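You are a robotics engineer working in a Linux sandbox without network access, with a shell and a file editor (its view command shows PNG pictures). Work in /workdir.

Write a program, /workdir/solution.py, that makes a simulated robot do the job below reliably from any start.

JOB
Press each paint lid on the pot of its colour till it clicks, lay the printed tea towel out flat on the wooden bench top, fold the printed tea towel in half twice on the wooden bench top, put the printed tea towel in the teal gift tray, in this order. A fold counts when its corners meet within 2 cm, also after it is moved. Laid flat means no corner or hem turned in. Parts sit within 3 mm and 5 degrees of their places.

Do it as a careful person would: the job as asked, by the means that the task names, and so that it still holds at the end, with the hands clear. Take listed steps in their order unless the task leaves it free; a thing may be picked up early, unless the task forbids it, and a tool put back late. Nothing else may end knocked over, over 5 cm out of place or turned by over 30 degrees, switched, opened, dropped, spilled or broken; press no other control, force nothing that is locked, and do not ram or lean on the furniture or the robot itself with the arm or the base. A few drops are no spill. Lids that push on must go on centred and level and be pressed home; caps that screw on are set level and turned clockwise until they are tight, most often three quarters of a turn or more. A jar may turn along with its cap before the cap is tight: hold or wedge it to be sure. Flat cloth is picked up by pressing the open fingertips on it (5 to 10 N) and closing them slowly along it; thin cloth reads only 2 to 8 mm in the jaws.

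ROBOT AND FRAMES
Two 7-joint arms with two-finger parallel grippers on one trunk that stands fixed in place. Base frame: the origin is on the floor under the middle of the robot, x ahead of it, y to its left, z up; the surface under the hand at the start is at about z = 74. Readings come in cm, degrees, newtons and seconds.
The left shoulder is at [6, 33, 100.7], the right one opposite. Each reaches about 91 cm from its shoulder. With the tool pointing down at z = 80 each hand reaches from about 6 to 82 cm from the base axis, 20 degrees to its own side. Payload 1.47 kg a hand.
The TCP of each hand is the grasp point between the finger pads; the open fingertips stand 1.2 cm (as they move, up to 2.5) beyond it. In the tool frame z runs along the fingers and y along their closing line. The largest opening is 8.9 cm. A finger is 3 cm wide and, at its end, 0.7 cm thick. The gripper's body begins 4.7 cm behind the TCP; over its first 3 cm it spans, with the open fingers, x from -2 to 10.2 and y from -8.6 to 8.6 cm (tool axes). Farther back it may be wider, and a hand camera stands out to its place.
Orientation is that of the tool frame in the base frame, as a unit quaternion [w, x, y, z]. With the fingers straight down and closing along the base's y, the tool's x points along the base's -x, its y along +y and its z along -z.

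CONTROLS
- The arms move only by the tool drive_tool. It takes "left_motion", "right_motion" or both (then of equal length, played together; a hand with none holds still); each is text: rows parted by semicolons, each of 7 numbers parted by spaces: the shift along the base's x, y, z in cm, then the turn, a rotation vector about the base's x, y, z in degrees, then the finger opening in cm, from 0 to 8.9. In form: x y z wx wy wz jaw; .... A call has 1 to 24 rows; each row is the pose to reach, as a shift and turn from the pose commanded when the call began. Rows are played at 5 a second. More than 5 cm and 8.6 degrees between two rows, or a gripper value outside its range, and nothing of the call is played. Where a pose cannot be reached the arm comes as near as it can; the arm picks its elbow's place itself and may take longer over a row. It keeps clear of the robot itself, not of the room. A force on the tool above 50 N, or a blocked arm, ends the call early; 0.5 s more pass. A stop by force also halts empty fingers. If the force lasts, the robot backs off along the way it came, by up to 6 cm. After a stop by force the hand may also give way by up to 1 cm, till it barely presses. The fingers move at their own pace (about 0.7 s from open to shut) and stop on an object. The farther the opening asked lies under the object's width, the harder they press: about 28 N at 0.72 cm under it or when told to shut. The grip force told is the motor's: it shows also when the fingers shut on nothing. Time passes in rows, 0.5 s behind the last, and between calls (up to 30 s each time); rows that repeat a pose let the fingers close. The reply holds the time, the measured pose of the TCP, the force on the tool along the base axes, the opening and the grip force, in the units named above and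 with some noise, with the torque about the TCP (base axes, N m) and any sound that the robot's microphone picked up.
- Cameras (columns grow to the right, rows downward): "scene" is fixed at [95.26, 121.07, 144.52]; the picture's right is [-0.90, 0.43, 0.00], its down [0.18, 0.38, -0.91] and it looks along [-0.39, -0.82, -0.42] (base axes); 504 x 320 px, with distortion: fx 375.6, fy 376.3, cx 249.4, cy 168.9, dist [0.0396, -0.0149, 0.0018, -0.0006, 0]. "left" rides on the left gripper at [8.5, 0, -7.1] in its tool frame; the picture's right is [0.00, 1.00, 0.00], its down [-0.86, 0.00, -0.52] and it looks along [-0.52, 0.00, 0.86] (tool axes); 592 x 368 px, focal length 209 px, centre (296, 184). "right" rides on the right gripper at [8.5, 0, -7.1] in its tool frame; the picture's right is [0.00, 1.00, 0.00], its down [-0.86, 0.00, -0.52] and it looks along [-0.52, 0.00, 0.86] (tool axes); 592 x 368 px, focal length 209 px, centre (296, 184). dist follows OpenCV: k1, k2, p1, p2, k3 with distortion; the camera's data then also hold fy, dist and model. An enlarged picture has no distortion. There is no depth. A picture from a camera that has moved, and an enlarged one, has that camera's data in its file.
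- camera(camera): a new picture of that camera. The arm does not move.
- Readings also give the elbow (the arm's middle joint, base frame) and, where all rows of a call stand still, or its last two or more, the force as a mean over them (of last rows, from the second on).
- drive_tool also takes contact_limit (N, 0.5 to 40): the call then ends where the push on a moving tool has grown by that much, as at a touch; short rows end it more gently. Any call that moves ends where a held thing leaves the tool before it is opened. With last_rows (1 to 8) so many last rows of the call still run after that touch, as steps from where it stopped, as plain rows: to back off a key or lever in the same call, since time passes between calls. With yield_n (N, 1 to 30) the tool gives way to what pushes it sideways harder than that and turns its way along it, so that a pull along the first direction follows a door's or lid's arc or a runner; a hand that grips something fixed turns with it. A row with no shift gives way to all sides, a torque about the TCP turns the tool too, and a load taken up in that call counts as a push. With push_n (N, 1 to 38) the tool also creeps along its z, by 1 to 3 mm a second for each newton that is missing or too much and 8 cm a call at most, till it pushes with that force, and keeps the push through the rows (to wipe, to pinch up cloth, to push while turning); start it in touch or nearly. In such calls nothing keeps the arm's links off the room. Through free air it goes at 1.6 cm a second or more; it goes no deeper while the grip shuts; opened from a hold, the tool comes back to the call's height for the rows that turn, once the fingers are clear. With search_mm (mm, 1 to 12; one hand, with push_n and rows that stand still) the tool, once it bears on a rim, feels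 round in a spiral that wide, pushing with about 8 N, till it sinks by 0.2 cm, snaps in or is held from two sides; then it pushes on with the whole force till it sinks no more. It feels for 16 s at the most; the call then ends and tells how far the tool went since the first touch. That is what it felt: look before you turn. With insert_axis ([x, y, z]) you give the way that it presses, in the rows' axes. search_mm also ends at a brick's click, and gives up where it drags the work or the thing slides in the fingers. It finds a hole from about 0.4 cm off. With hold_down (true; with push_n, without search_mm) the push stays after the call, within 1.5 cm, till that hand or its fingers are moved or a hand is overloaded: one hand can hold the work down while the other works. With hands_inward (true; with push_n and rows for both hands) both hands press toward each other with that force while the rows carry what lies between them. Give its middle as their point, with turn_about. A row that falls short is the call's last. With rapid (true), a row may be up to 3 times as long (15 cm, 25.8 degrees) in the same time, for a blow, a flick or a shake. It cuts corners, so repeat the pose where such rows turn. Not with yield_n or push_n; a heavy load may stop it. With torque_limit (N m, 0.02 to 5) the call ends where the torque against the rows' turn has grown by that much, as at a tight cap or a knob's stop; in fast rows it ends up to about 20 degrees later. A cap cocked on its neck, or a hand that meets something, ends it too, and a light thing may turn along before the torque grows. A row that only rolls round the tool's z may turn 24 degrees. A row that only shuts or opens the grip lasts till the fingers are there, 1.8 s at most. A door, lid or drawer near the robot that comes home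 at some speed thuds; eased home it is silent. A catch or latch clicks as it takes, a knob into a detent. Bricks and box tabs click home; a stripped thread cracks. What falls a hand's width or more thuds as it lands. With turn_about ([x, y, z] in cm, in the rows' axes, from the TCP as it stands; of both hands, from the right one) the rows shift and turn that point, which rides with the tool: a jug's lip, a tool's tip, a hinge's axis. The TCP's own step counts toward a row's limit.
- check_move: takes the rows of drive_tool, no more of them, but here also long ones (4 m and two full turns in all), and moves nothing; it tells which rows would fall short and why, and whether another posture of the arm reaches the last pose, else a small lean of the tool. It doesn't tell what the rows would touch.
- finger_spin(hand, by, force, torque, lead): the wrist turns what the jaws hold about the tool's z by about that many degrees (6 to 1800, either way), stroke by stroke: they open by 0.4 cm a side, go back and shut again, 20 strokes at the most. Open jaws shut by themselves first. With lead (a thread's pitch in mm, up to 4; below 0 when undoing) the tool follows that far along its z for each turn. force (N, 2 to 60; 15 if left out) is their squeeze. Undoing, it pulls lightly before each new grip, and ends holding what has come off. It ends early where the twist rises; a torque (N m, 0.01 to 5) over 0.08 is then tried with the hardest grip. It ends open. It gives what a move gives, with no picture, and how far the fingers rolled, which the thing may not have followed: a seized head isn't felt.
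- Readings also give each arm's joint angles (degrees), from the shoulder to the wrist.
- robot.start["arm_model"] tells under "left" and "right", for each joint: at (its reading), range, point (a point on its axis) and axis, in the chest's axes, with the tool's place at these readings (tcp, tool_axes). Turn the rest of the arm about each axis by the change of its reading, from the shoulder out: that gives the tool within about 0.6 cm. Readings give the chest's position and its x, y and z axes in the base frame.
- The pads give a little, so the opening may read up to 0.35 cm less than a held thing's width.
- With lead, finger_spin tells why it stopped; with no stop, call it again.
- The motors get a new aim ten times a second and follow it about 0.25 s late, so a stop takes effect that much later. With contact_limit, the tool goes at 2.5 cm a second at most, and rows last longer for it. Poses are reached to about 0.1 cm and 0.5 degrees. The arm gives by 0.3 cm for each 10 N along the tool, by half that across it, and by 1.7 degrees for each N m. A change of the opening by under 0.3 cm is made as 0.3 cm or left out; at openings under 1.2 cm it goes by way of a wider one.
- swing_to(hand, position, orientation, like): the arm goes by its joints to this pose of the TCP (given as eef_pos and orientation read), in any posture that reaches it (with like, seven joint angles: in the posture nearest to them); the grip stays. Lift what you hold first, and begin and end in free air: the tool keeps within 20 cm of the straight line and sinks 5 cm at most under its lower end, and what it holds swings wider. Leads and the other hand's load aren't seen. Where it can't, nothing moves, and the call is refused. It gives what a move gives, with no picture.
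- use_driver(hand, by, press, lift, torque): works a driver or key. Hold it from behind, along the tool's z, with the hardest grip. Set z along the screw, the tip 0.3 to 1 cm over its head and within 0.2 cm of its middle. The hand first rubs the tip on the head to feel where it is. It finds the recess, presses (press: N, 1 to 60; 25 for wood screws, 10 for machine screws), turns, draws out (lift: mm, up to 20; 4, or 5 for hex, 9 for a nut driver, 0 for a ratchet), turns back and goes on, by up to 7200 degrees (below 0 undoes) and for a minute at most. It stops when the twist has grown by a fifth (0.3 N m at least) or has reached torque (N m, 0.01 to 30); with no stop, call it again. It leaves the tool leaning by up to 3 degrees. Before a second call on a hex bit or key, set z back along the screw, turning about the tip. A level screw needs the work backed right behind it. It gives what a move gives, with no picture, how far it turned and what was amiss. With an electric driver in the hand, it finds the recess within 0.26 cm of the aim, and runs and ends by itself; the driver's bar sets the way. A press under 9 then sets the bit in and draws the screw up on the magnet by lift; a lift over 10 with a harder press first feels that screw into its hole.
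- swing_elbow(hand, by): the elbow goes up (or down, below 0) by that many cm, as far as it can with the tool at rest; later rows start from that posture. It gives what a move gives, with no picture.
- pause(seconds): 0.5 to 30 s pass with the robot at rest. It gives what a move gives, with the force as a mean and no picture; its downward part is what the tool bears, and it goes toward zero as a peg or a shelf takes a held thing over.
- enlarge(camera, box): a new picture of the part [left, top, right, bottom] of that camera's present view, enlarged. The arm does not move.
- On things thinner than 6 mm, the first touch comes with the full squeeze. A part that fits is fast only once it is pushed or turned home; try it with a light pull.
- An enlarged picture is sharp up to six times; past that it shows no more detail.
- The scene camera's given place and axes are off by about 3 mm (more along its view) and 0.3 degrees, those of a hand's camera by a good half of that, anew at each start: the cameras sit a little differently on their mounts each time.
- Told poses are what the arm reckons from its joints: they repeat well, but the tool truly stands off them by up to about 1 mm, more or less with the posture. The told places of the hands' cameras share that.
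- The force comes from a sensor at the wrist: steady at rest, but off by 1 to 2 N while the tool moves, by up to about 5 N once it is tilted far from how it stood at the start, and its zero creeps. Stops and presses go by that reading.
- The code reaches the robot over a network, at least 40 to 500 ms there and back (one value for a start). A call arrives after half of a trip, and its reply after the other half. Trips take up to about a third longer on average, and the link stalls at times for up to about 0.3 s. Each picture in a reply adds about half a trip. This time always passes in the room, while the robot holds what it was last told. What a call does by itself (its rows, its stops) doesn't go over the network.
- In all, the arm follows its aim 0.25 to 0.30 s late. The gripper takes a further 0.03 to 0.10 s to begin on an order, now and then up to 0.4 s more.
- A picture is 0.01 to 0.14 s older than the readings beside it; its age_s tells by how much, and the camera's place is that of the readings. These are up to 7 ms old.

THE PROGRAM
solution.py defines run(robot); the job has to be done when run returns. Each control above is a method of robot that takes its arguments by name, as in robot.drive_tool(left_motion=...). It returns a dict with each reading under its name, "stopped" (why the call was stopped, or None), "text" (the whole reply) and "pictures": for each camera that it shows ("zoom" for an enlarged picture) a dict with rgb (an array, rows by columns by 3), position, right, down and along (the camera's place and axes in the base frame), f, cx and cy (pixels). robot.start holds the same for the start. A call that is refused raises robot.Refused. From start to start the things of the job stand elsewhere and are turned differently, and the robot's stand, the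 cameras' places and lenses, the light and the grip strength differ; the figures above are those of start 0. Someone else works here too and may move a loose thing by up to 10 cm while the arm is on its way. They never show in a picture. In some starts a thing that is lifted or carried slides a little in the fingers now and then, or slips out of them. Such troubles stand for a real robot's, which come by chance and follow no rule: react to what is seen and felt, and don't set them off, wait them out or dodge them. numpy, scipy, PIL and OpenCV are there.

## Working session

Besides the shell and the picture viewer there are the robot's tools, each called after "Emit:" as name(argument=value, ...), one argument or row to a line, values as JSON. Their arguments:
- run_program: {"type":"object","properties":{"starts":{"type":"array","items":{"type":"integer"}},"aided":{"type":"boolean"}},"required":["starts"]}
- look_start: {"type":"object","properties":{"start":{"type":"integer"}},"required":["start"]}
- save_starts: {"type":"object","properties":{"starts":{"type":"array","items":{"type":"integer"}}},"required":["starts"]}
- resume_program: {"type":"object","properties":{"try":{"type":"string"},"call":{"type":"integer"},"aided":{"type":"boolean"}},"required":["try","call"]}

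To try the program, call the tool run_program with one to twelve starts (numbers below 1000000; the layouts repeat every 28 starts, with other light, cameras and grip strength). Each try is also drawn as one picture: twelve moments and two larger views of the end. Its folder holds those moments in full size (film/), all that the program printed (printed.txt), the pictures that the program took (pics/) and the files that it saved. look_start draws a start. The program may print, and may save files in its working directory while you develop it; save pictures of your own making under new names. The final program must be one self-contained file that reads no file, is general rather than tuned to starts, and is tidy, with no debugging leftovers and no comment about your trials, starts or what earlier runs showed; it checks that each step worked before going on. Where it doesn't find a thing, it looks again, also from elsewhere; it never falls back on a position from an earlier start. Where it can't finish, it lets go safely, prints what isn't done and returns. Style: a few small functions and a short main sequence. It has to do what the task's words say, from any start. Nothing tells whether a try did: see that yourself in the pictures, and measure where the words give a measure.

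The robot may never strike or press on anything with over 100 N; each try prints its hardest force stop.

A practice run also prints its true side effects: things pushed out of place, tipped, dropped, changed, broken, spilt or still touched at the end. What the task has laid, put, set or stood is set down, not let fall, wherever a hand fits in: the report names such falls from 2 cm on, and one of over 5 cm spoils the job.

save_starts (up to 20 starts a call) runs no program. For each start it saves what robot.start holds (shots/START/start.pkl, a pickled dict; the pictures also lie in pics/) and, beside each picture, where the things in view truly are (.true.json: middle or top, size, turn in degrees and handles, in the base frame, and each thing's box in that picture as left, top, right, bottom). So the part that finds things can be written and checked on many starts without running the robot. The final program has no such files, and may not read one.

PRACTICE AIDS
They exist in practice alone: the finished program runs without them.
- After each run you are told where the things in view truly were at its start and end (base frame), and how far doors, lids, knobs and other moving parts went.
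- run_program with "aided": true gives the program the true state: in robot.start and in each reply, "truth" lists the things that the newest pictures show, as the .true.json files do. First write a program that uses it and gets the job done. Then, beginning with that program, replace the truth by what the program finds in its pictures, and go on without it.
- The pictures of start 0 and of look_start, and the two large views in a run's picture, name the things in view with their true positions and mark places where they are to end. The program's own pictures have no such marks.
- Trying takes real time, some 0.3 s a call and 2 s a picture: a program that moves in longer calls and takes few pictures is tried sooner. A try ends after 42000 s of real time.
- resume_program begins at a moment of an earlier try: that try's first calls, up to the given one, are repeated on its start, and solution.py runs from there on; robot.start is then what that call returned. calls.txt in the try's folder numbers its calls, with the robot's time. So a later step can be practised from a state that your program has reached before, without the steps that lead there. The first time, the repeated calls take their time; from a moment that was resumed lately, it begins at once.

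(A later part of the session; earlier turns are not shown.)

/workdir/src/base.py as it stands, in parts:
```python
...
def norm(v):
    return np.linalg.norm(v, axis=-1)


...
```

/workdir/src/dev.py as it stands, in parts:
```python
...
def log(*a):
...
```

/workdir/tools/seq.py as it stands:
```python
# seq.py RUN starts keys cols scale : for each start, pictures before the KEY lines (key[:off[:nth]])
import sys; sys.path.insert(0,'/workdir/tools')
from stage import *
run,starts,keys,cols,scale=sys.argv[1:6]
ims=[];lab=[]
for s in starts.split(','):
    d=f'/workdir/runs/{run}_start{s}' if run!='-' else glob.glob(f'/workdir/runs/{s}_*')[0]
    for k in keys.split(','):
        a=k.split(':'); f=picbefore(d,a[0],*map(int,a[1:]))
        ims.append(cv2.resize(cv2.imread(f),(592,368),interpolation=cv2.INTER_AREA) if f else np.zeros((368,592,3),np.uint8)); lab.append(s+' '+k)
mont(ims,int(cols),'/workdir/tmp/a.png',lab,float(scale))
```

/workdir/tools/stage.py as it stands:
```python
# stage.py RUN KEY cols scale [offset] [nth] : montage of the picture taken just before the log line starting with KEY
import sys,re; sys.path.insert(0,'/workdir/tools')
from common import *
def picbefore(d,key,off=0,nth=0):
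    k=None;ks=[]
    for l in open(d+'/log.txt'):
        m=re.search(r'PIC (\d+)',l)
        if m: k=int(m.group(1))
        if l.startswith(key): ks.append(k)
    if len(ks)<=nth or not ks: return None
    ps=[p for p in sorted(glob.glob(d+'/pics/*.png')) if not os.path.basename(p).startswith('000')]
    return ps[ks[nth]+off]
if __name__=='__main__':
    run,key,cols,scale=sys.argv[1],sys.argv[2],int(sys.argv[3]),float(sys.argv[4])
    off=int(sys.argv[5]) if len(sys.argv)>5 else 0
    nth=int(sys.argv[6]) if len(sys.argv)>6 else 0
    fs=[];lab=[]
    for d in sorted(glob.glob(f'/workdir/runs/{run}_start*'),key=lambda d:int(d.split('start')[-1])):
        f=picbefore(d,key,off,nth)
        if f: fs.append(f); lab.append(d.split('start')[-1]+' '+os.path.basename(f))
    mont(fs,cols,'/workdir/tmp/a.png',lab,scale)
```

Emit:
run_program(
  starts=[1,4,7,13,20,24,25,27,2,18,32,53],
  aided=true,
)

```text
start 1: the program ran to its end; ended at 383 s after 166 calls; force stops 0; side effects: tea towel is still touched; picture: runs/012_start1/film.png
truly, at the start (base frame, cm): red paint lid middle [42.4, -52.3, 75.5], turned -168.0 degrees; yellow paint lid middle [56.9, -65.4, 74.6], turned -110.0 degrees; green paint lid middle [33.5, -46.1, 74.6], turned -35.0 degrees; blue paint lid middle [44.1, -61.1, 74.6], turned 162.0 degrees; orange paint lid middle [50.0, -47.0, 75.5], turned 10.0 degrees; black paint lid middle [43.1, -36.4, 74.6], turned -105.0 degrees; printed tea towel middle [77.2, 37.0, 76.0], its own corners [[81.7, 43.6, 74.1], [74.3, 42.7, 74.1], [78.6, 38.8, 74.8], [80.2, 42.9, 75.3]], 21% lying open; wooden bench top top [72.3, -12.8, 74.0], turned 90.0 degrees; towel tray top [44.8, 27.6, 74.4], turned -88.0 degrees; teal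 gift tray middle [44.8, 27.6, 75.7], turned -88.0 degrees; lid board middle [46.3, -49.8, 74.4], turned -90.0 degrees
truly, at the end (base frame, cm): red paint lid middle [42.4, -52.3, 75.5], turned -168.0 degrees; yellow paint lid middle [56.9, -65.4, 74.6], turned -110.0 degrees; green paint lid middle [33.5, -46.1, 74.6], turned -35.0 degrees; blue paint lid middle [44.1, -61.1, 74.6], turned 162.0 degrees; orange paint lid middle [50.0, -47.0, 75.5], turned 10.0 degrees; black paint lid middle [43.1, -36.4, 74.6], turned -105.0 degrees; printed tea towel middle [62.1, -8.3, 74.6], its own corners [[81.4, -29.0, 75.8], [81.5, 5.9, 75.0], [42.9, 12.5, 75.0], [35.4, -21.3, 74.1]], 87% lying open; wooden bench top top [72.3, -12.8, 74.0], turned 90.0 degrees; paint set middle [65.3, -48.8, 76.1], turned -90.0 degrees; lid board middle [46.3, -49.8, 74.4], turned -90.0 degrees; teal gift tray middle [44.8, 27.6, 75.7], turned -88.0 degrees

start 4: the program ran to its end; ended at 81 s after 46 calls; force stops 0; side effects: none; picture: runs/012_start4/film.png
truly, at the start (base frame, cm): red paint lid middle [57.3, -68.1, 74.6], turned 81.0 degrees; yellow paint lid middle [45.7, -68.9, 74.6], turned -160.0 degrees; green paint lid middle [34.9, -58.0, 75.5], turned 90.0 degrees; blue paint lid middle [51.5, -39.7, 74.6], turned -115.0 degrees; orange paint lid middle [50.6, -51.9, 75.5], turned 167.0 degrees; black paint lid middle [41.9, -59.1, 75.5], turned -93.0 degrees; printed tea towel middle [67.7, 31.5, 76.0], its own corners [[72.5, 37.9, 74.1], [65.1, 37.4, 74.1], [69.1, 33.1, 74.7], [71.0, 37.3, 75.3]], 21% lying open; wooden bench top top [67.3, -17.8, 74.0], turned 90.0 degrees; towel tray top [40.8, 24.3, 74.4], turned -94.0 degrees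; lid board middle [41.3, -54.8, 74.4], turned -90.0 degrees; teal gift tray middle [40.8, 24.3, 75.7], turned -94.0 degrees; paint set middle [60.3, -53.8, 76.1], turned -90.0 degrees
truly, at the end (base frame, cm): red paint lid middle [57.3, -68.1, 74.6], turned 81.0 degrees; yellow paint lid middle [45.7, -68.9, 74.6], turned -160.0 degrees; green paint lid middle [34.9, -58.0, 75.5], turned 90.0 degrees; blue paint lid middle [51.5, -39.7, 74.6], turned -115.0 degrees; orange paint lid middle [50.6, -51.9, 75.5], turned 167.0 degrees; black paint lid middle [41.9, -59.1, 75.5], turned -93.0 degrees; printed tea towel middle [67.7, 31.5, 76.0], its own corners [[72.5, 37.9, 74.1], [65.1, 37.4, 74.1], [69.1, 33.1, 74.7], [71.0, 37.3, 75.3]], 21% lying open; wooden bench top top [67.3, -17.8, 74.0], turned 90.0 degrees; towel tray top [40.8, 24.3, 74.4], turned -94.0 degrees; paint set middle [60.3, -53.8, 76.1], turned -90.0 degrees; lid board middle [41.3, -54.8, 74.4], turned -90.0 degrees; teal gift tray middle [40.8, 24.3, 75.7], turned -94.0 degrees

start 7: the program ran to its end; ended at 388 s after 192 calls; force stops 0; side effects: none; picture: runs/012_start7/film.png
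truly, at the start (base frame, cm): red paint lid middle [56.6, -78.6, 74.6], turned 113.0 degrees; yellow paint lid middle [36.3, -53.1, 74.6], turned 44.0 degrees; green paint lid middle [43.4, -80.9, 74.6], turned 101.0 degrees; blue paint lid middle [45.4, -61.9, 75.5], turned 69.0 degrees; orange paint lid middle [35.4, -60.8, 75.5], turned 28.0 degrees; black paint lid middle [30.8, -71.1, 75.1], turned 17.0 degrees; printed tea towel middle [69.6, 17.8, 76.0], its own corners [[73.3, 24.8, 74.1], [66.1, 23.2, 74.1], [70.7, 19.8, 74.8], [71.8, 24.1, 75.3]], 21% lying open; wooden bench top top [67.3, -27.8, 74.0], turned 90.0 degrees; towel tray top [42.1, 11.2, 74.4], turned -91.0 degrees; teal gift tray middle [42.1, 11.2, 75.7], turned -91.0 degrees; lid board middle [41.3, -64.8, 74.4], turned -90.0 degrees
truly, at the end (base frame, cm): red paint lid middle [56.6, -78.6, 74.6], turned 113.0 degrees; yellow paint lid middle [36.3, -53.1, 74.6], turned 44.0 degrees; green paint lid middle [43.4, -80.9, 74.6], turned 101.0 degrees; blue paint lid middle [45.4, -61.9, 75.5], turned 69.0 degrees; orange paint lid middle [35.4, -60.8, 75.5], turned 28.0 degrees; black paint lid middle [30.8, -71.1, 75.1], turned 17.0 degrees; printed tea towel middle [65.8, -37.1, 75.1], its own corners [[52.8, -24.0, 74.1], [66.0, -44.1, 74.1], [72.6, -52.8, 74.6], [56.5, -22.2, 74.3]], 27% lying open; wooden bench top top [67.3, -27.8, 74.0], turned 90.0 degrees; towel tray top [42.1, 11.2, 74.4], turned -91.0 degrees; paint set middle [60.3, -63.8, 76.1], turned -90.0 degrees; lid board middle [41.3, -64.8, 74.4], turned -90.0 degrees

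start 13: the program ran to its end; ended at 70 s after 47 calls; force stops 0; side effects: none; picture: runs/012_start13/film.png
truly, at the start (base frame, cm): red paint lid middle [44.7, -54.9, 74.6], turned -45.0 degrees; yellow paint lid middle [22.2, -28.9, 74.6], turned -169.0 degrees; green paint lid middle [29.9, -46.0, 75.5], turned -41.0 degrees; blue paint lid middle [31.4, -27.4, 74.6], turned 94.0 degrees; orange paint lid middle [29.5, -53.0, 74.6], turned 85.0 degrees; black paint lid middle [32.6, -37.2, 75.5], turned -173.0 degrees; printed tea towel middle [63.6, 40.9, 76.0], its own corners [[66.8, 48.2, 74.1], [59.8, 46.0, 74.1], [64.6, 42.9, 74.8], [65.5, 47.3, 75.3]], 21% lying open; wooden bench top top [62.3, -2.8, 74.0], turned 90.0 degrees; towel tray top [36.1, 39.4, 74.4], turned -94.0 degrees; teal gift tray middle [36.1, 39.4, 75.7], turned -94.0 degrees; lid board middle [36.3, -39.8, 74.4], turned -90.0 degrees
truly, at the end (base frame, cm): red paint lid middle [44.7, -54.9, 74.6], turned -45.0 degrees; yellow paint lid middle [22.2, -28.9, 74.6], turned -169.0 degrees; green paint lid middle [29.9, -46.0, 75.5], turned -41.0 degrees; blue paint lid middle [31.4, -27.4, 74.6], turned 94.0 degrees; orange paint lid middle [29.5, -53.0, 74.6], turned 85.0 degrees; black paint lid middle [32.6, -37.2, 75.5], turned -173.0 degrees; printed tea towel middle [63.6, 40.9, 76.0], its own corners [[66.8, 48.2, 74.1], [59.8, 46.0, 74.1], [64.6, 42.9, 74.8], [65.5, 47.3, 75.3]], 21% lying open; wooden bench top top [62.3, -2.8, 74.0], turned 90.0 degrees; towel tray top [36.1, 39.4, 74.4], turned -94.0 degrees; paint set middle [55.3, -38.8, 76.1], turned -90.0 degrees; lid board middle [36.3, -39.8, 74.4], turned -90.0 degrees;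 teal gift tray middle [36.1, 39.4, 75.7], turned -94.0 degrees

start 20: the program ran to its end; ended at 260 s after 111 calls; force stops 0; side effects: none; picture: runs/012_start20/film.png
truly, at the start (base frame, cm): red paint lid middle [38.6, -46.7, 75.5], turned 157.0 degrees; yellow paint lid middle [27.2, -64.2, 74.6], turned 158.0 degrees; green paint lid middle [45.4, -44.8, 75.3], turned 11.0 degrees; blue paint lid middle [43.3, -54.0, 75.5], turned 9.0 degrees; orange paint lid middle [26.3, -47.2, 75.3], turned -168.0 degrees; black paint lid middle [23.5, -57.1, 74.6], turned -3.0 degrees; printed tea towel middle [62.5, 30.0, 76.0], its own corners [[67.8, 36.0, 74.1], [60.4, 36.1, 74.1], [64.1, 31.7, 74.8], [66.2, 35.6, 75.3]], 21% lying open; wooden bench top top [62.3, -12.8, 74.0], turned 90.0 degrees; towel tray top [34.6, 30.4, 74.4], turned -91.0 degrees; lid board middle [36.3, -49.8, 74.4], turned -90.0 degrees; teal gift tray middle [34.6, 30.4, 75.7], turned -91.0 degrees
truly, at the end (base frame, cm): red paint lid middle [38.6, -46.7, 75.5], turned 157.0 degrees; yellow paint lid middle [27.2, -64.2, 74.6], turned 158.0 degrees; green paint lid middle [45.4, -44.8, 75.3], turned 11.0 degrees; blue paint lid middle [43.3, -54.0, 75.5], turned 9.0 degrees; orange paint lid middle [26.3, -47.2, 75.3], turned -168.0 degrees; black paint lid middle [23.5, -57.1, 74.6], turned -3.0 degrees; printed tea towel middle [57.8, -17.4, 74.7], its own corners [[73.4, -19.9, 75.8], [71.6, -19.5, 74.5], [48.1, 2.7, 74.1], [42.0, -2.2, 74.1]], 40% lying open; wooden bench top top [62.3, -12.8, 74.0], turned 90.0 degrees; towel tray top [34.6, 30.4, 74.4], turned -91.0 degrees; paint set middle [55.3, -48.8, 76.1], turned -90.0 degrees

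start 24: the program ran to its end; ended at 259 s after 104 calls; force stops 0; side effects: none; picture: runs/012_start24/film.png
truly, at the start (base frame, cm): red paint lid middle [43.4, -45.1, 75.5], turned -151.0 degrees; yellow paint lid middle [27.1, -66.1, 74.6], turned 152.0 degrees; green paint lid middle [30.4, -48.8, 75.5], turned 130.0 degrees; blue paint lid middle [49.6, -63.5, 74.6], turned -60.0 degrees; orange paint lid middle [27.2, -42.2, 75.1], turned -1.0 degrees; black paint lid middle [36.3, -62.8, 74.6], turned -109.0 degrees; printed tea towel middle [63.2, 34.3, 76.0], its own corners [[67.9, 40.7, 74.1], [60.5, 40.2, 74.1], [64.6, 36.1, 74.8], [66.4, 40.2, 75.3]], 21% lying open; wooden bench top top [62.3, -12.8, 74.0], turned 90.0 degrees; towel tray top [35.1, 28.4, 74.4], turned -92.0 degrees; teal gift tray middle [35.1, 28.4, 75.7], turned -92.0 degrees; lid board middle [37.6, -48.7, 74.4], turned -86.0 degrees; paint set middle [55.3, -48.8, 76.1], turned -90.0 degrees
truly, at the end (base frame, cm): red paint lid middle [43.4, -45.1, 75.5], turned -151.0 degrees; yellow paint lid middle [27.1, -66.1, 74.6], turned 152.0 degrees; green paint lid middle [30.4, -48.8, 75.5], turned 130.0 degrees; blue paint lid middle [49.6, -63.5, 74.6], turned -60.0 degrees; orange paint lid middle [27.2, -42.2, 75.1], turned -1.0 degrees; black paint lid middle [36.3, -62.8, 74.6], turned -109.0 degrees; printed tea towel middle [54.5, -17.9, 74.9], its own corners [[29.1, -6.0, 74.6], [46.5, -8.9, 74.1], [68.6, -22.2, 74.1], [50.4, -27.9, 74.1]], 34% lying open; wooden bench top top [62.3, -12.8, 74.0], turned 90.0 degrees; towel tray top [35.1, 28.4, 74.4], turned -92.0 degrees; paint set middle [55.3, -48.8, 76.1], turned -90.0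 degrees; lid board middle [37.6, -48.7, 74.4], turned -86.0 degrees

start 25: the program ran to its end; ended at 434 s after 215 calls; force stops 0; side effects: tea towel is still touched; picture: runs/012_start25/film.png
truly, at the start (base frame, cm): red paint lid middle [54.8, -43.3, 75.5], turned -3.0 degrees; yellow paint lid middle [40.5, -25.8, 74.6], turned -162.0 degrees; green paint lid middle [47.1, -43.0, 75.5], turned 147.0 degrees; blue paint lid middle [49.2, -54.5, 74.6], turned -170.0 degrees; orange paint lid middle [41.4, -56.8, 74.6], turned 84.0 degrees; black paint lid middle [40.8, -46.7, 75.3], turned 82.0 degrees; printed tea towel middle [76.2, 46.7, 76.0], its own corners [[81.1, 53.1, 74.1], [73.6, 52.7, 74.1], [77.7, 48.5, 74.8], [79.5, 52.5, 75.3]], 21% lying open; wooden bench top top [72.3, -2.8, 74.0], turned 90.0 degrees; towel tray top [44.9, 37.5, 74.4], turned -88.0 degrees; lid board middle [46.3, -39.8, 74.4], turned -90.0 degrees; teal gift tray middle [44.9, 37.5, 75.7], turned -88.0 degrees; paint set middle [65.3, -38.8, 76.1], turned -90.0 degrees
truly, at the end (base frame, cm): red paint lid middle [54.8, -43.3, 75.5], turned -3.0 degrees; yellow paint lid middle [40.5, -25.8, 74.6], turned -162.0 degrees; green paint lid middle [47.1, -43.0, 75.5], turned 147.0 degrees; blue paint lid middle [49.2, -54.5, 74.6], turned -170.0 degrees; orange paint lid middle [41.4, -56.8, 74.6], turned 84.0 degrees; black paint lid middle [40.8, -46.7, 75.3], turned 82.0 degrees; printed tea towel middle [44.4, -5.5, 76.1], its own corners [[54.9, -14.2, 74.7], [32.5, -24.4, 77.3], [48.9, 5.8, 74.1], [35.0, 15.7, 78.5]], 33% lying open; wooden bench top top [72.3, -2.8, 74.0], turned 90.0 degrees; towel tray top [44.9, 37.5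, 74.4], turned -88.0 degrees; lid board middle [46.3, -39.8, 74.4], turned -90.0 degrees; teal gift tray middle [44.9, 37.5, 75.7], turned -88.0 degrees; paint set middle [65.3, -38.8, 76.1], turned -90.0 degrees

start 27: the program ran to its end; ended at 336 s after 151 calls; force stops 0; side effects: none; picture: runs/012_start27/film.png
truly, at the start (base frame, cm): red paint lid middle [34.8, -36.2, 74.6], turned -83.0 degrees; yellow paint lid middle [43.3, -57.4, 75.2], turned -153.0 degrees; green paint lid middle [36.7, -56.8, 75.1], turned 102.0 degrees; blue paint lid middle [52.8, -54.6, 75.5], turned 87.0 degrees; orange paint lid middle [52.1, -45.6, 75.5], turned 80.0 degrees; black paint lid middle [66.6, -63.4, 74.6], turned 56.0 degrees; printed tea towel middle [75.0, 35.4, 76.0], its own corners [[80.6, 41.1, 74.1], [73.2, 41.6, 74.1], [76.7, 36.9, 74.8], [79.0, 40.8, 75.2]], 21% lying open; wooden bench top top [72.3, -12.8, 74.0], turned 90.0 degrees; towel tray top [45.1, 26.6, 74.4], turned -93.0 degrees; lid board middle [46.3, -49.8, 74.4], turned -90.0 degrees; paint set middle [65.3, -48.8, 76.1], turned -90.0 degrees; teal gift tray middle [45.1, 26.6, 75.7], turned -93.0 degrees
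truly, at the end (base frame, cm): red paint lid middle [35.8, -36.2, 74.6], turned -90.0 degrees; yellow paint lid middle [43.3, -57.4, 75.2], turned -153.0 degrees; green paint lid middle [36.7, -56.8, 75.1], turned 102.0 degrees; blue paint lid middle [52.8, -54.6, 75.5], turned 87.0 degrees; orange paint lid middle [52.1, -45.6, 75.5], turned 80.0 degrees; black paint lid middle [66.6, -63.4, 74.6], turned 56.0 degrees; printed tea towel middle [61.7, -8.7, 74.4], its own corners [[83.5, -27.4, 74.2], [84.0, 4.1, 74.1], [41.9, 11.6, 74.1], [35.6, -22.3, 74.1]], 89% lying open; wooden bench top top [72.3, -12.8, 74.0], turned 90.0 degrees; towel tray top [45.1, 26.6, 74.4], turned -93.0 degrees; teal gift tray middle [45.1, 26.6, 75.7], turned -93.0 degrees; lid board middle [46.3, -49.8, 74.4], turned -90.0 degrees; paint set middle [65.3, -48.8, 76.1], turned -90.0 degrees

start 2: the program ran to its end; ended at 454 s after 221 calls; force stops 0; side effects: tea towel is still touched; picture: runs/012_start2/film.png
truly, at the start (base frame, cm): red paint lid middle [26.0, -60.3, 75.2], turned 143.0 degrees; yellow paint lid middle [38.0, -43.4, 74.6], turned -95.0 degrees; green paint lid middle [26.8, -41.7, 74.6], turned 40.0 degrees; blue paint lid middle [32.7, -57.0, 75.5], turned 116.0 degrees; orange paint lid middle [43.4, -58.9, 75.5], turned -80.0 degrees; black paint lid middle [30.3, -72.3, 74.6], turned 141.0 degrees; printed tea towel middle [63.6, 24.0, 76.0], its own corners [[70.3, 28.4, 74.1], [63.1, 30.4, 74.1], [65.6, 25.1, 74.8], [68.6, 28.4, 75.2]], 21% lying open; wooden bench top top [62.3, -22.8, 74.0], turned 90.0 degrees; towel tray top [36.3, 16.3, 74.4], turned -92.0 degrees; teal gift tray middle [36.3, 16.3, 75.7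], turned -92.0 degrees; lid board middle [36.3, -59.8, 74.4], turned -90.0 degrees; paint set middle [55.3, -58.8, 76.1], turned -90.0 degrees
truly, at the end (base frame, cm): red paint lid middle [26.0, -60.3, 75.2], turned 143.0 degrees; yellow paint lid middle [52.6, -58.5, 78.0], turned -95.0 degrees; green paint lid middle [52.4, -63.9, 78.0], turned 39.0 degrees; blue paint lid middle [32.7, -57.0, 75.5], turned 116.0 degrees; orange paint lid middle [43.4, -58.9, 75.5], turned -80.0 degrees; black paint lid middle [30.3, -72.3, 74.6], turned 141.0 degrees; printed tea towel middle [51.8, -31.1, 75.0], its own corners [[28.4, -23.1, 74.1], [44.4, -11.7, 74.1], [69.1, -31.9, 74.7], [56.3, -44.2, 74.8]], 37% lying open; wooden bench top top [62.3, -22.8, 74.0], turned 90.0 degrees; towel tray top [36.3, 16.3, 74.4], turned -92.0 degrees; lid board middle [36.3, -59.8, 74.4], turned -90.0 degrees; teal gift tray middle [36.3, 16.3, 75.7], turned -92.0 degrees; paint set middle [55.3, -58.7, 76.1], turned -92.0 degrees

start 18: the program ran to its end; ended at 415 s after 168 calls; force stops 0; side effects: tea towel is still touched; picture: runs/012_start18/film.png
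truly, at the start (base frame, cm): red paint lid middle [53.4, -44.2, 74.6], turned -120.0 degrees; yellow paint lid middle [51.8, -64.5, 75.5], turned -77.0 degrees; green paint lid middle [36.7, -58.8, 75.1], turned 150.0 degrees; blue paint lid middle [39.2, -77.7, 74.6], turned -121.0 degrees; orange paint lid middle [45.3, -69.0, 75.5], turned -90.0 degrees; black paint lid middle [53.3, -81.5, 74.6], turned -90.0 degrees; printed tea towel middle [72.6, 19.2, 76.0], its own corners [[79.5, 23.2, 74.1], [72.5, 25.7, 74.1], [74.6, 20.3, 74.8], [77.9, 23.3, 75.2]], 21% lying open; wooden bench top top [72.3, -27.8, 74.0], turned 90.0 degrees; towel tray top [46.3, 12.8, 74.4], turned -94.0 degrees; teal gift tray middle [46.3, 12.8, 75.7], turned -94.0 degrees; lid board middle [46.3, -64.8, 74.4], turned -90.0 degrees
truly, at the end (base frame, cm): red paint lid middle [62.6, -58.0, 78.0], turned -122.0 degrees; yellow paint lid middle [51.8, -64.5, 75.5], turned -77.0 degrees; green paint lid middle [36.7, -58.8, 75.1], turned 150.0 degrees; blue paint lid middle [39.2, -77.7, 74.6], turned -121.0 degrees; orange paint lid middle [45.3, -69.0, 75.5], turned -90.0 degrees; black paint lid middle [53.3, -81.5, 74.6], turned -90.0 degrees; printed tea towel middle [71.3, -41.3, 79.4], its own corners [[82.0, -43.5, 77.6], [79.0, -49.0, 84.2], [54.6, -23.3, 74.8], [73.8, -40.4, 74.2]], 22% lying open; wooden bench top top [72.3, -27.8, 74.0], turned 90.0 degrees; paint set middle [65.3, -63.4, 76.1], turned -90.0 degrees; lid board middle [46.3, -64.8, 74.4], turned -90.0 degrees; teal gift tray middle [46.7, 12.6, 75.7], turned -94.0 degrees

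start 32: the program ran to its end; ended at 414 s after 173 calls; force stops 0; side effects: tea towel is still touched; picture: runs/012_start32/film.png
truly, at the start (base frame, cm): red paint lid middle [57.3, -68.1, 74.6], turned 81.0 degrees; yellow paint lid middle [45.7, -68.9, 74.6], turned -160.0 degrees; green paint lid middle [34.9, -58.0, 75.5], turned 90.0 degrees; blue paint lid middle [51.5, -39.7, 74.6], turned -115.0 degrees; orange paint lid middle [50.6, -51.9, 75.5], turned 167.0 degrees; black paint lid middle [41.9, -59.1, 75.5], turned -94.0 degrees; printed tea towel middle [67.7, 31.5, 76.0], its own corners [[72.5, 37.9, 74.1], [65.1, 37.4, 74.1], [69.2, 33.1, 74.7], [71.0, 37.3, 75.3]], 21% lying open; wooden bench top top [67.3, -17.8, 74.0], turned 90.0 degrees; towel tray top [40.8, 24.3, 74.4], turned -94.0 degrees; teal gift tray middle [40.8, 24.3, 75.7], turned -94.0 degrees; lid board middle [41.3, -54.8, 74.4], turned -90.0 degrees
truly, at the end (base frame, cm): red paint lid middle [57.3, -68.1, 74.6], turned 81.0 degrees; yellow paint lid middle [45.7, -68.9, 74.6], turned -160.0 degrees; green paint lid middle [34.9, -58.0, 75.5], turned 90.0 degrees; blue paint lid middle [51.5, -39.7, 74.6], turned -115.0 degrees; orange paint lid middle [50.6, -51.9, 75.5], turned 167.0 degrees; black paint lid middle [41.9, -59.1, 75.5], turned -94.0 degrees; printed tea towel middle [56.8, -9.8, 74.5], its own corners [[77.4, -30.7, 74.1], [76.6, 3.0, 75.0], [36.8, -1.3, 74.1], [30.0, -19.8, 75.9]], 78% lying open; wooden bench top top [67.3, -17.8, 74.0], turned 90.0 degrees; towel tray top [40.8, 24.3, 74.4], turned -94.0 degrees; paint set middle [60.3, -53.8, 76.1], turned -90.0 degrees; teal gift tray middle [40.8, 24.3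, 75.7], turned -94.0 degrees; lid board middle [41.3, -54.8, 74.4], turned -90.0 degrees

start 53: the program ran to its end; ended at 418 s after 178 calls; force stops 0; side effects: tea towel is still touched; picture: runs/012_start53/film.png
truly, at the start (base frame, cm): red paint lid middle [54.8, -43.3, 75.5], turned -3.0 degrees; yellow paint lid middle [40.5, -25.8, 74.6], turned -162.0 degrees; green paint lid middle [47.1, -43.0, 75.5], turned 147.0 degrees; blue paint lid middle [49.2, -54.5, 74.6], turned -170.0 degrees; orange paint lid middle [41.4, -56.8, 74.6], turned 84.0 degrees; black paint lid middle [40.8, -46.7, 75.3], turned 82.0 degrees; printed tea towel middle [76.2, 46.7, 76.0], its own corners [[81.1, 53.1, 74.1], [73.6, 52.7, 74.1], [77.7, 48.5, 74.8], [79.5, 52.5, 75.3]], 21% lying open; wooden bench top top [72.3, -2.8, 74.0], turned 90.0 degrees; towel tray top [44.9, 37.5, 74.4], turned -88.0 degrees; teal gift tray middle [44.9, 37.5, 75.7], turned -88.0 degrees; lid board middle [46.3, -39.8, 74.4], turned -90.0 degrees; paint set middle [65.3, -38.8, 76.1], turned -90.0 degrees
truly, at the end (base frame, cm): red paint lid middle [54.8, -43.3, 75.5], turned -3.0 degrees; yellow paint lid middle [40.5, -25.8, 74.6], turned -162.0 degrees; green paint lid middle [47.1, -43.0, 75.5], turned 147.0 degrees; blue paint lid middle [49.2, -54.5, 74.6], turned -170.0 degrees; orange paint lid middle [41.4, -56.8, 74.6], turned 84.0 degrees; black paint lid middle [40.8, -46.7, 75.3], turned 82.0 degrees; printed tea towel middle [60.8, -12.2, 77.1], its own corners [[38.6, -5.7, 74.1], [48.0, -4.1, 74.1], [72.6, -24.6, 89.5], [66.8, -11.1, 74.1]], 33% lying open; wooden bench top top [72.3, -2.8, 74.0], turned 90.0 degrees; towel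 tray top [44.9, 37.5, 74.4], turned -88.0 degrees; paint set middle [65.3, -38.8, 76.1], turned -90.0 degrees; lid board middle [46.3, -39.8, 74.4], turned -90.0 degrees; teal gift tray middle [44.9, 37.5, 75.7], turned -88.0 degrees
```

```bash
cd /workdir; cat > tools/cs.py <<'E'
import sys,re,glob
# cs.py RUN [starts] : one-line story of each cloth run
for d in sorted(glob.glob(f'/workdir/runs/{sys.argv[1]}_start*'),key=lambda d:int(d.split('start')[-1].split('_')[0])):
    if len(sys.argv)>2 and d.split('start')[-1] not in sys.argv[2].split(','): continue
    out=[];t=0
    for l in open(d+'/log.txt'):
        m=re.search(r' t=([\d.]+)',l)
        if m: t=int(float(m.group(1)))
        w=l.split()
        if not w: continue
        if w[0]=='TIP': out.append('T%.0f'%float(w[2]))
        if w[0]=='FETCHED': out.append('@%d F'%t)
        if w[0]=='Z_corner': out.append('c'+w[1])
        if w[0]=='EARS': out.append('E%.0f'%float(w[3]))
        if w[0]=='VIEW_flat' and float(w[4])>0.3: out.append('@%d V(%s n%s %s)'%(t,w[2][0],w[3],w[-3] if w[-3]!='None' else w[4]))
        if w[0]=='HELD': out.append('H%s%s(%s %s)'%(w[1],w[2][0],w[3],w[4]))
        if w[0] in('VIEW_fold','VIEW_tray'):
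            m=re.search(r'TW (\[\[.*\]\])',l); e=''
            if m:
                import numpy as np; c=np.array(eval(m.group(1))); D=np.linalg.norm(c[:,None]-c,axis=2)
                e='%.1f'%D.max() if D.max()<20 else '%.1f,%.1f'%tuple(np.sort(D[np.triu_indices(4,1)])[:2])
            out.append('@%d %s[%s]'%(t,w[0][5:].upper()+(w[1] if w[0]=='VIEW_fold' else ''),e))
        if w[0]=='SETBACK': out.append('@%d !%s!'%(t,' '.join(w[1:]).split('[')[0][:50]))
        if w[0] in('NOTE',): out.append(' '.join(w[1:]))
        if 'Error' in w[0]: out.append('@%d '%t+l.strip()[:80])
    print(d.split('start')[-1]+':',' '.join(out))
E
python tools/cs.py 012; grep -h "^BENCH" runs/012*/log.txt | tr '\n' ' '; grep -h -m1 "^TRAYSEEN" runs/012*/log.txt | head -4; python tools/seq.py 012 1,7,20,24,25,27,2,18,32,53 TIP:0:0,TIP:0:1,TIP:0:2 6 0.5
```

```text
1: @45 F T59 @88 !the towel is out of reach ! T48 T49 c0.24 E20 c0.29 @189 !stopped in row 5 (left hand): the held thing left ! T49 T36 T40 T53 c0.24 E26 c0.24 @382 TimeoutError: cap
2: @95 V(F n0 0.21) @130 F T53 T54 @210 !the towel is out of reach ! @216 V(F n0 0.38) T48 T52 T51 c0.23 E30 c0.12 @354 !stopped in row 11 (right hand): the held thing lef! @366 V(F n0 0.28) T53 T52 @453 TimeoutError: cap
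4: @21 !the towel is out of reach ! @39 !the towel is out of reach ! @58 !the towel is out of reach ! @77 !the towel is out of reach !
7: @41 F T54 T45 @118 !the towel is out of reach ! T45 @168 !the towel is out of reach ! @174 V(F n0 0.34) T48 c0.25 E26 c0.25 @249 V(F n2 0.98) H1T(0.29 0.21) @279 V(F n2 0.9) H1T(0.32 0.21) @309 V(F n2 0.99) H1T(0.29 0.25) @339 FOLD1[1.2,4.9] @343 !no room for the fingers ! @350 V(F n0 0.49) T45 @384 !the towel is out of reach !
13: @23 !the towel is out of reach ! @37 !the towel is out of reach ! @52 !the towel is out of reach ! @67 !the towel is out of reach !
18: @109 F T22 T32 @185 !the towel is out of reach ! T39 T53 T51 c0.19 E26 c0.19 @337 !stopped in row 8 (left hand): the arm was blocked ! @353 V(F n0 0.47) T36 @415 TimeoutError: cap
20: @42 F T52 @93 !stopped in row 13 (right hand): the held thing lef! T50 @137 !the towel is out of reach ! @143 V(F n0 0.31) T50 @180 !the towel is out of reach ! @186 V(F n1 0.42) T47 T51 @257 !the towel is out of reach !
24: @47 F T50 @83 !the towel is out of reach ! T49 @129 !the towel is out of reach ! T49 @174 !the towel is out of reach ! T54 T49 @254 !the towel is out of reach !
25: @44 F T47 T48 c0.2 E31 c0.29 @153 V(F n2 0.99) H1T(0.23 0.23) @180 V(F n2 0.91) H1T(0.23 0.23) @209 V(T n2 1.0) H1T(0.17 0.2) @236 FOLD1[0.5,1.0] @240 !the towel is not to be seen ! @247 V(F n0 0.52) T41 T53 T50 c0.2 E24 c0.23 @389 V(F n0 0.63) T50 c0.23 @434 TimeoutError: cap
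27: @55 F T51 c0.19 E37 c0.25 @135 V(F n0 0.85) T51 T50 T49 c0.25 E25 c0.25 @292 V(F n2 0.89) @298 !no room for the fingers ! @305 V(F n2 0.89) @310 !no room for the fingers ! @316 V(F n2 0.89) @321 !no room for the fingers ! @327 V(F n2 0.89) @332 !no room for the fingers !
32: @10 V(F n0 0.21) @55 F T51 c0.27 E29 c0.27 @143 V(F n2 0.8) H1T(0.24 0.19) @178 V(F n2 0.88) H1T(0.24 0.24) @214 V(T n2 1.0) H1T(0.27 0.19) @236 !the lower half is out of shape ! @253 V(F n0 0.54) T47 T51 T50 c0.27 E27 c0.19 @413 TimeoutError: cap
53: @48 F T56 T49 T55 @151 !stopped in row 2 (left hand): the held thing left ! T49 T43 T44 T43 T49 c0.2 E22 c0.2 @389 V(F n1 0.77) @418 TimeoutError: cap
BENCH 31.8 -11.58 32.3 BENCH 28.6 0.0 22.3 BENCH 32.4 -25.78 32.3 BENCH 21.6 -22.53 22.3 BENCH 22.0 -8.5 22.3 BENCH 22.0 -10.76 22.3 BENCH 31.0 -1.4 32.3 BENCH 31.8 -12.15 32.3 BENCH 27.0 -14.55 27.3 BENCH 26.8 -14.51 27.3 BENCH 31.4 -1.65 32.3 BENCH 26.8 -27.67 27.3 TRAYSEEN [44.8, 27.42] [22.31, 29.63] 1.22 [44.8, 27.6, 74.4] -88.0
TRAYSEEN [36.05, 39.32] [29.69, 22.03] 86.19 [36.1, 39.4, 74.4] -94.0
TRAYSEEN [46.5, 13.22] [29.74, 22.36] 86.01 [46.3, 12.8, 74.4] -94.0
TRAYSEEN [36.18, 16.47] [29.66, 21.89] 88.15 [36.3, 16.3, 74.4] -92.0
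```

View /workdir/tmp/a.png

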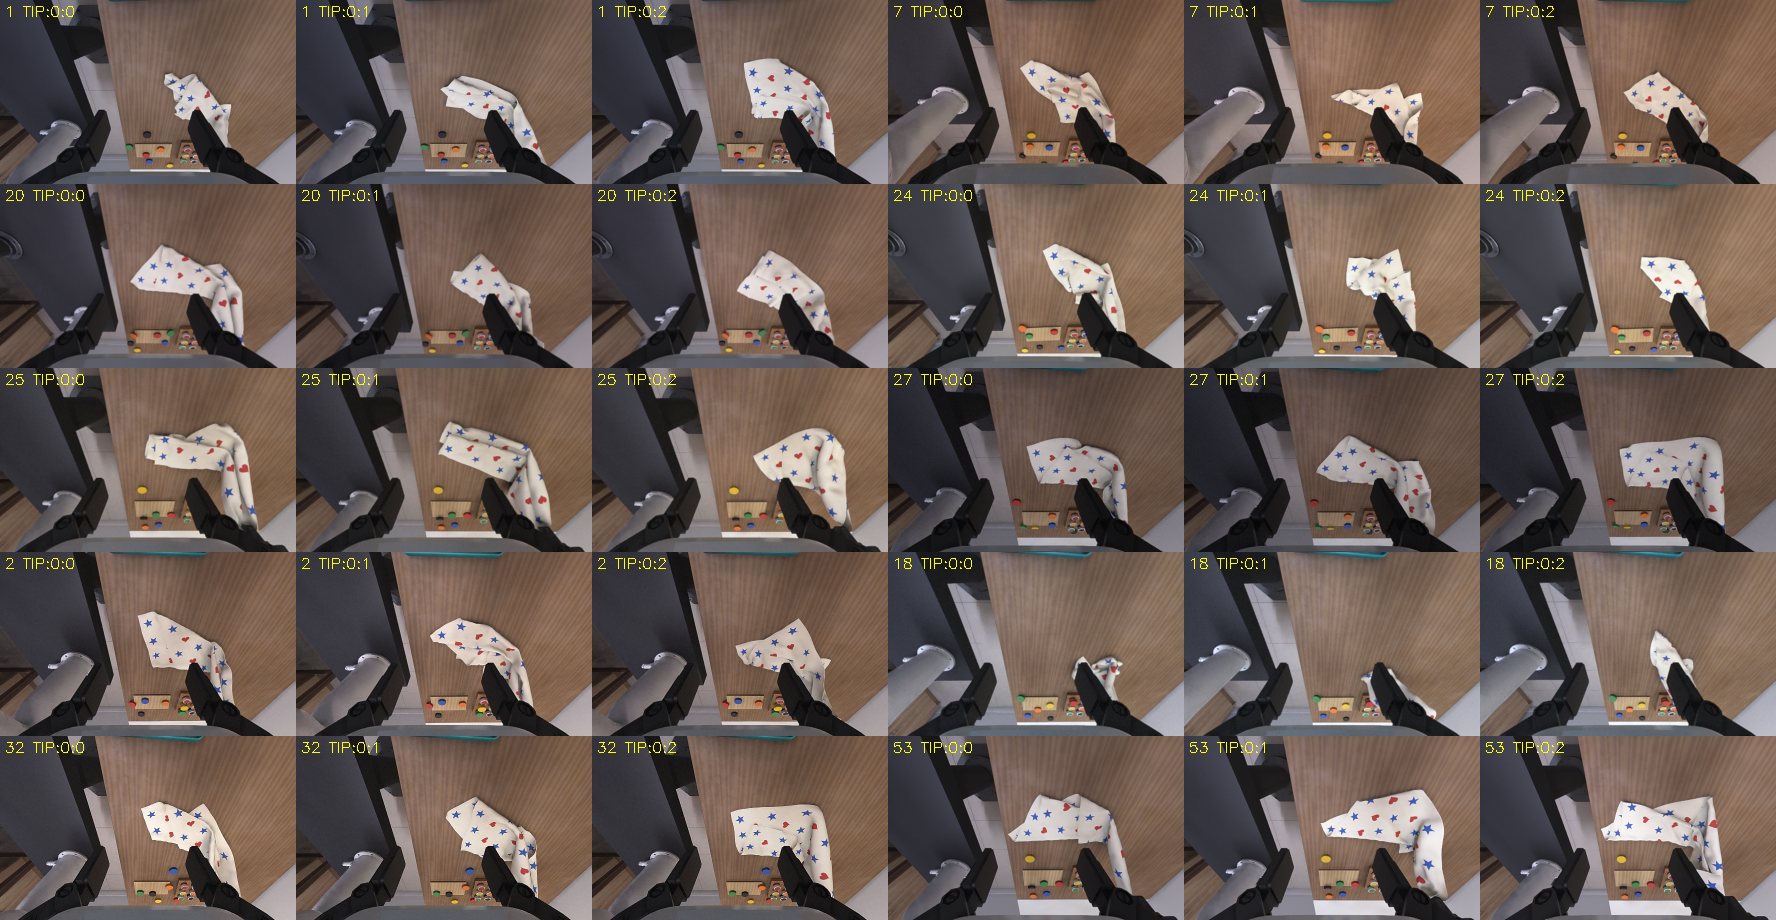

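```bash
cd /workdir && ls src tools && wc -l src/*.py
```

```text
src:
base.py
cloth.py
clothsee.py
dev.py
devcloth.py
dry.py
e1.py
e2.py
e3.py
e4.py
e5.py
e6.py
e7.py
e8.py
e9.py
geom.py
lids.py
lidsee.py

tools:
common.py
cs.py
fake.py
ik.py
lidsum.py
mk.sh
mont.py
pv.py
seq.py
stage.py
summ.py
  167 src/base.py
  382 src/cloth.py
   96 src/clothsee.py
   61 src/dev.py
   19 src/devcloth.py
   77 src/dry.py
   17 src/e1.py
   18 src/e2.py
  132 src/e3.py
  167 src/e4.py
  107 src/e5.py
   22 src/e6.py
   26 src/e7.py
  289 src/e8.py
   38 src/e9.py
   58 src/geom.py
  163 src/lids.py
   92 src/lidsee.py
 1931 total
```

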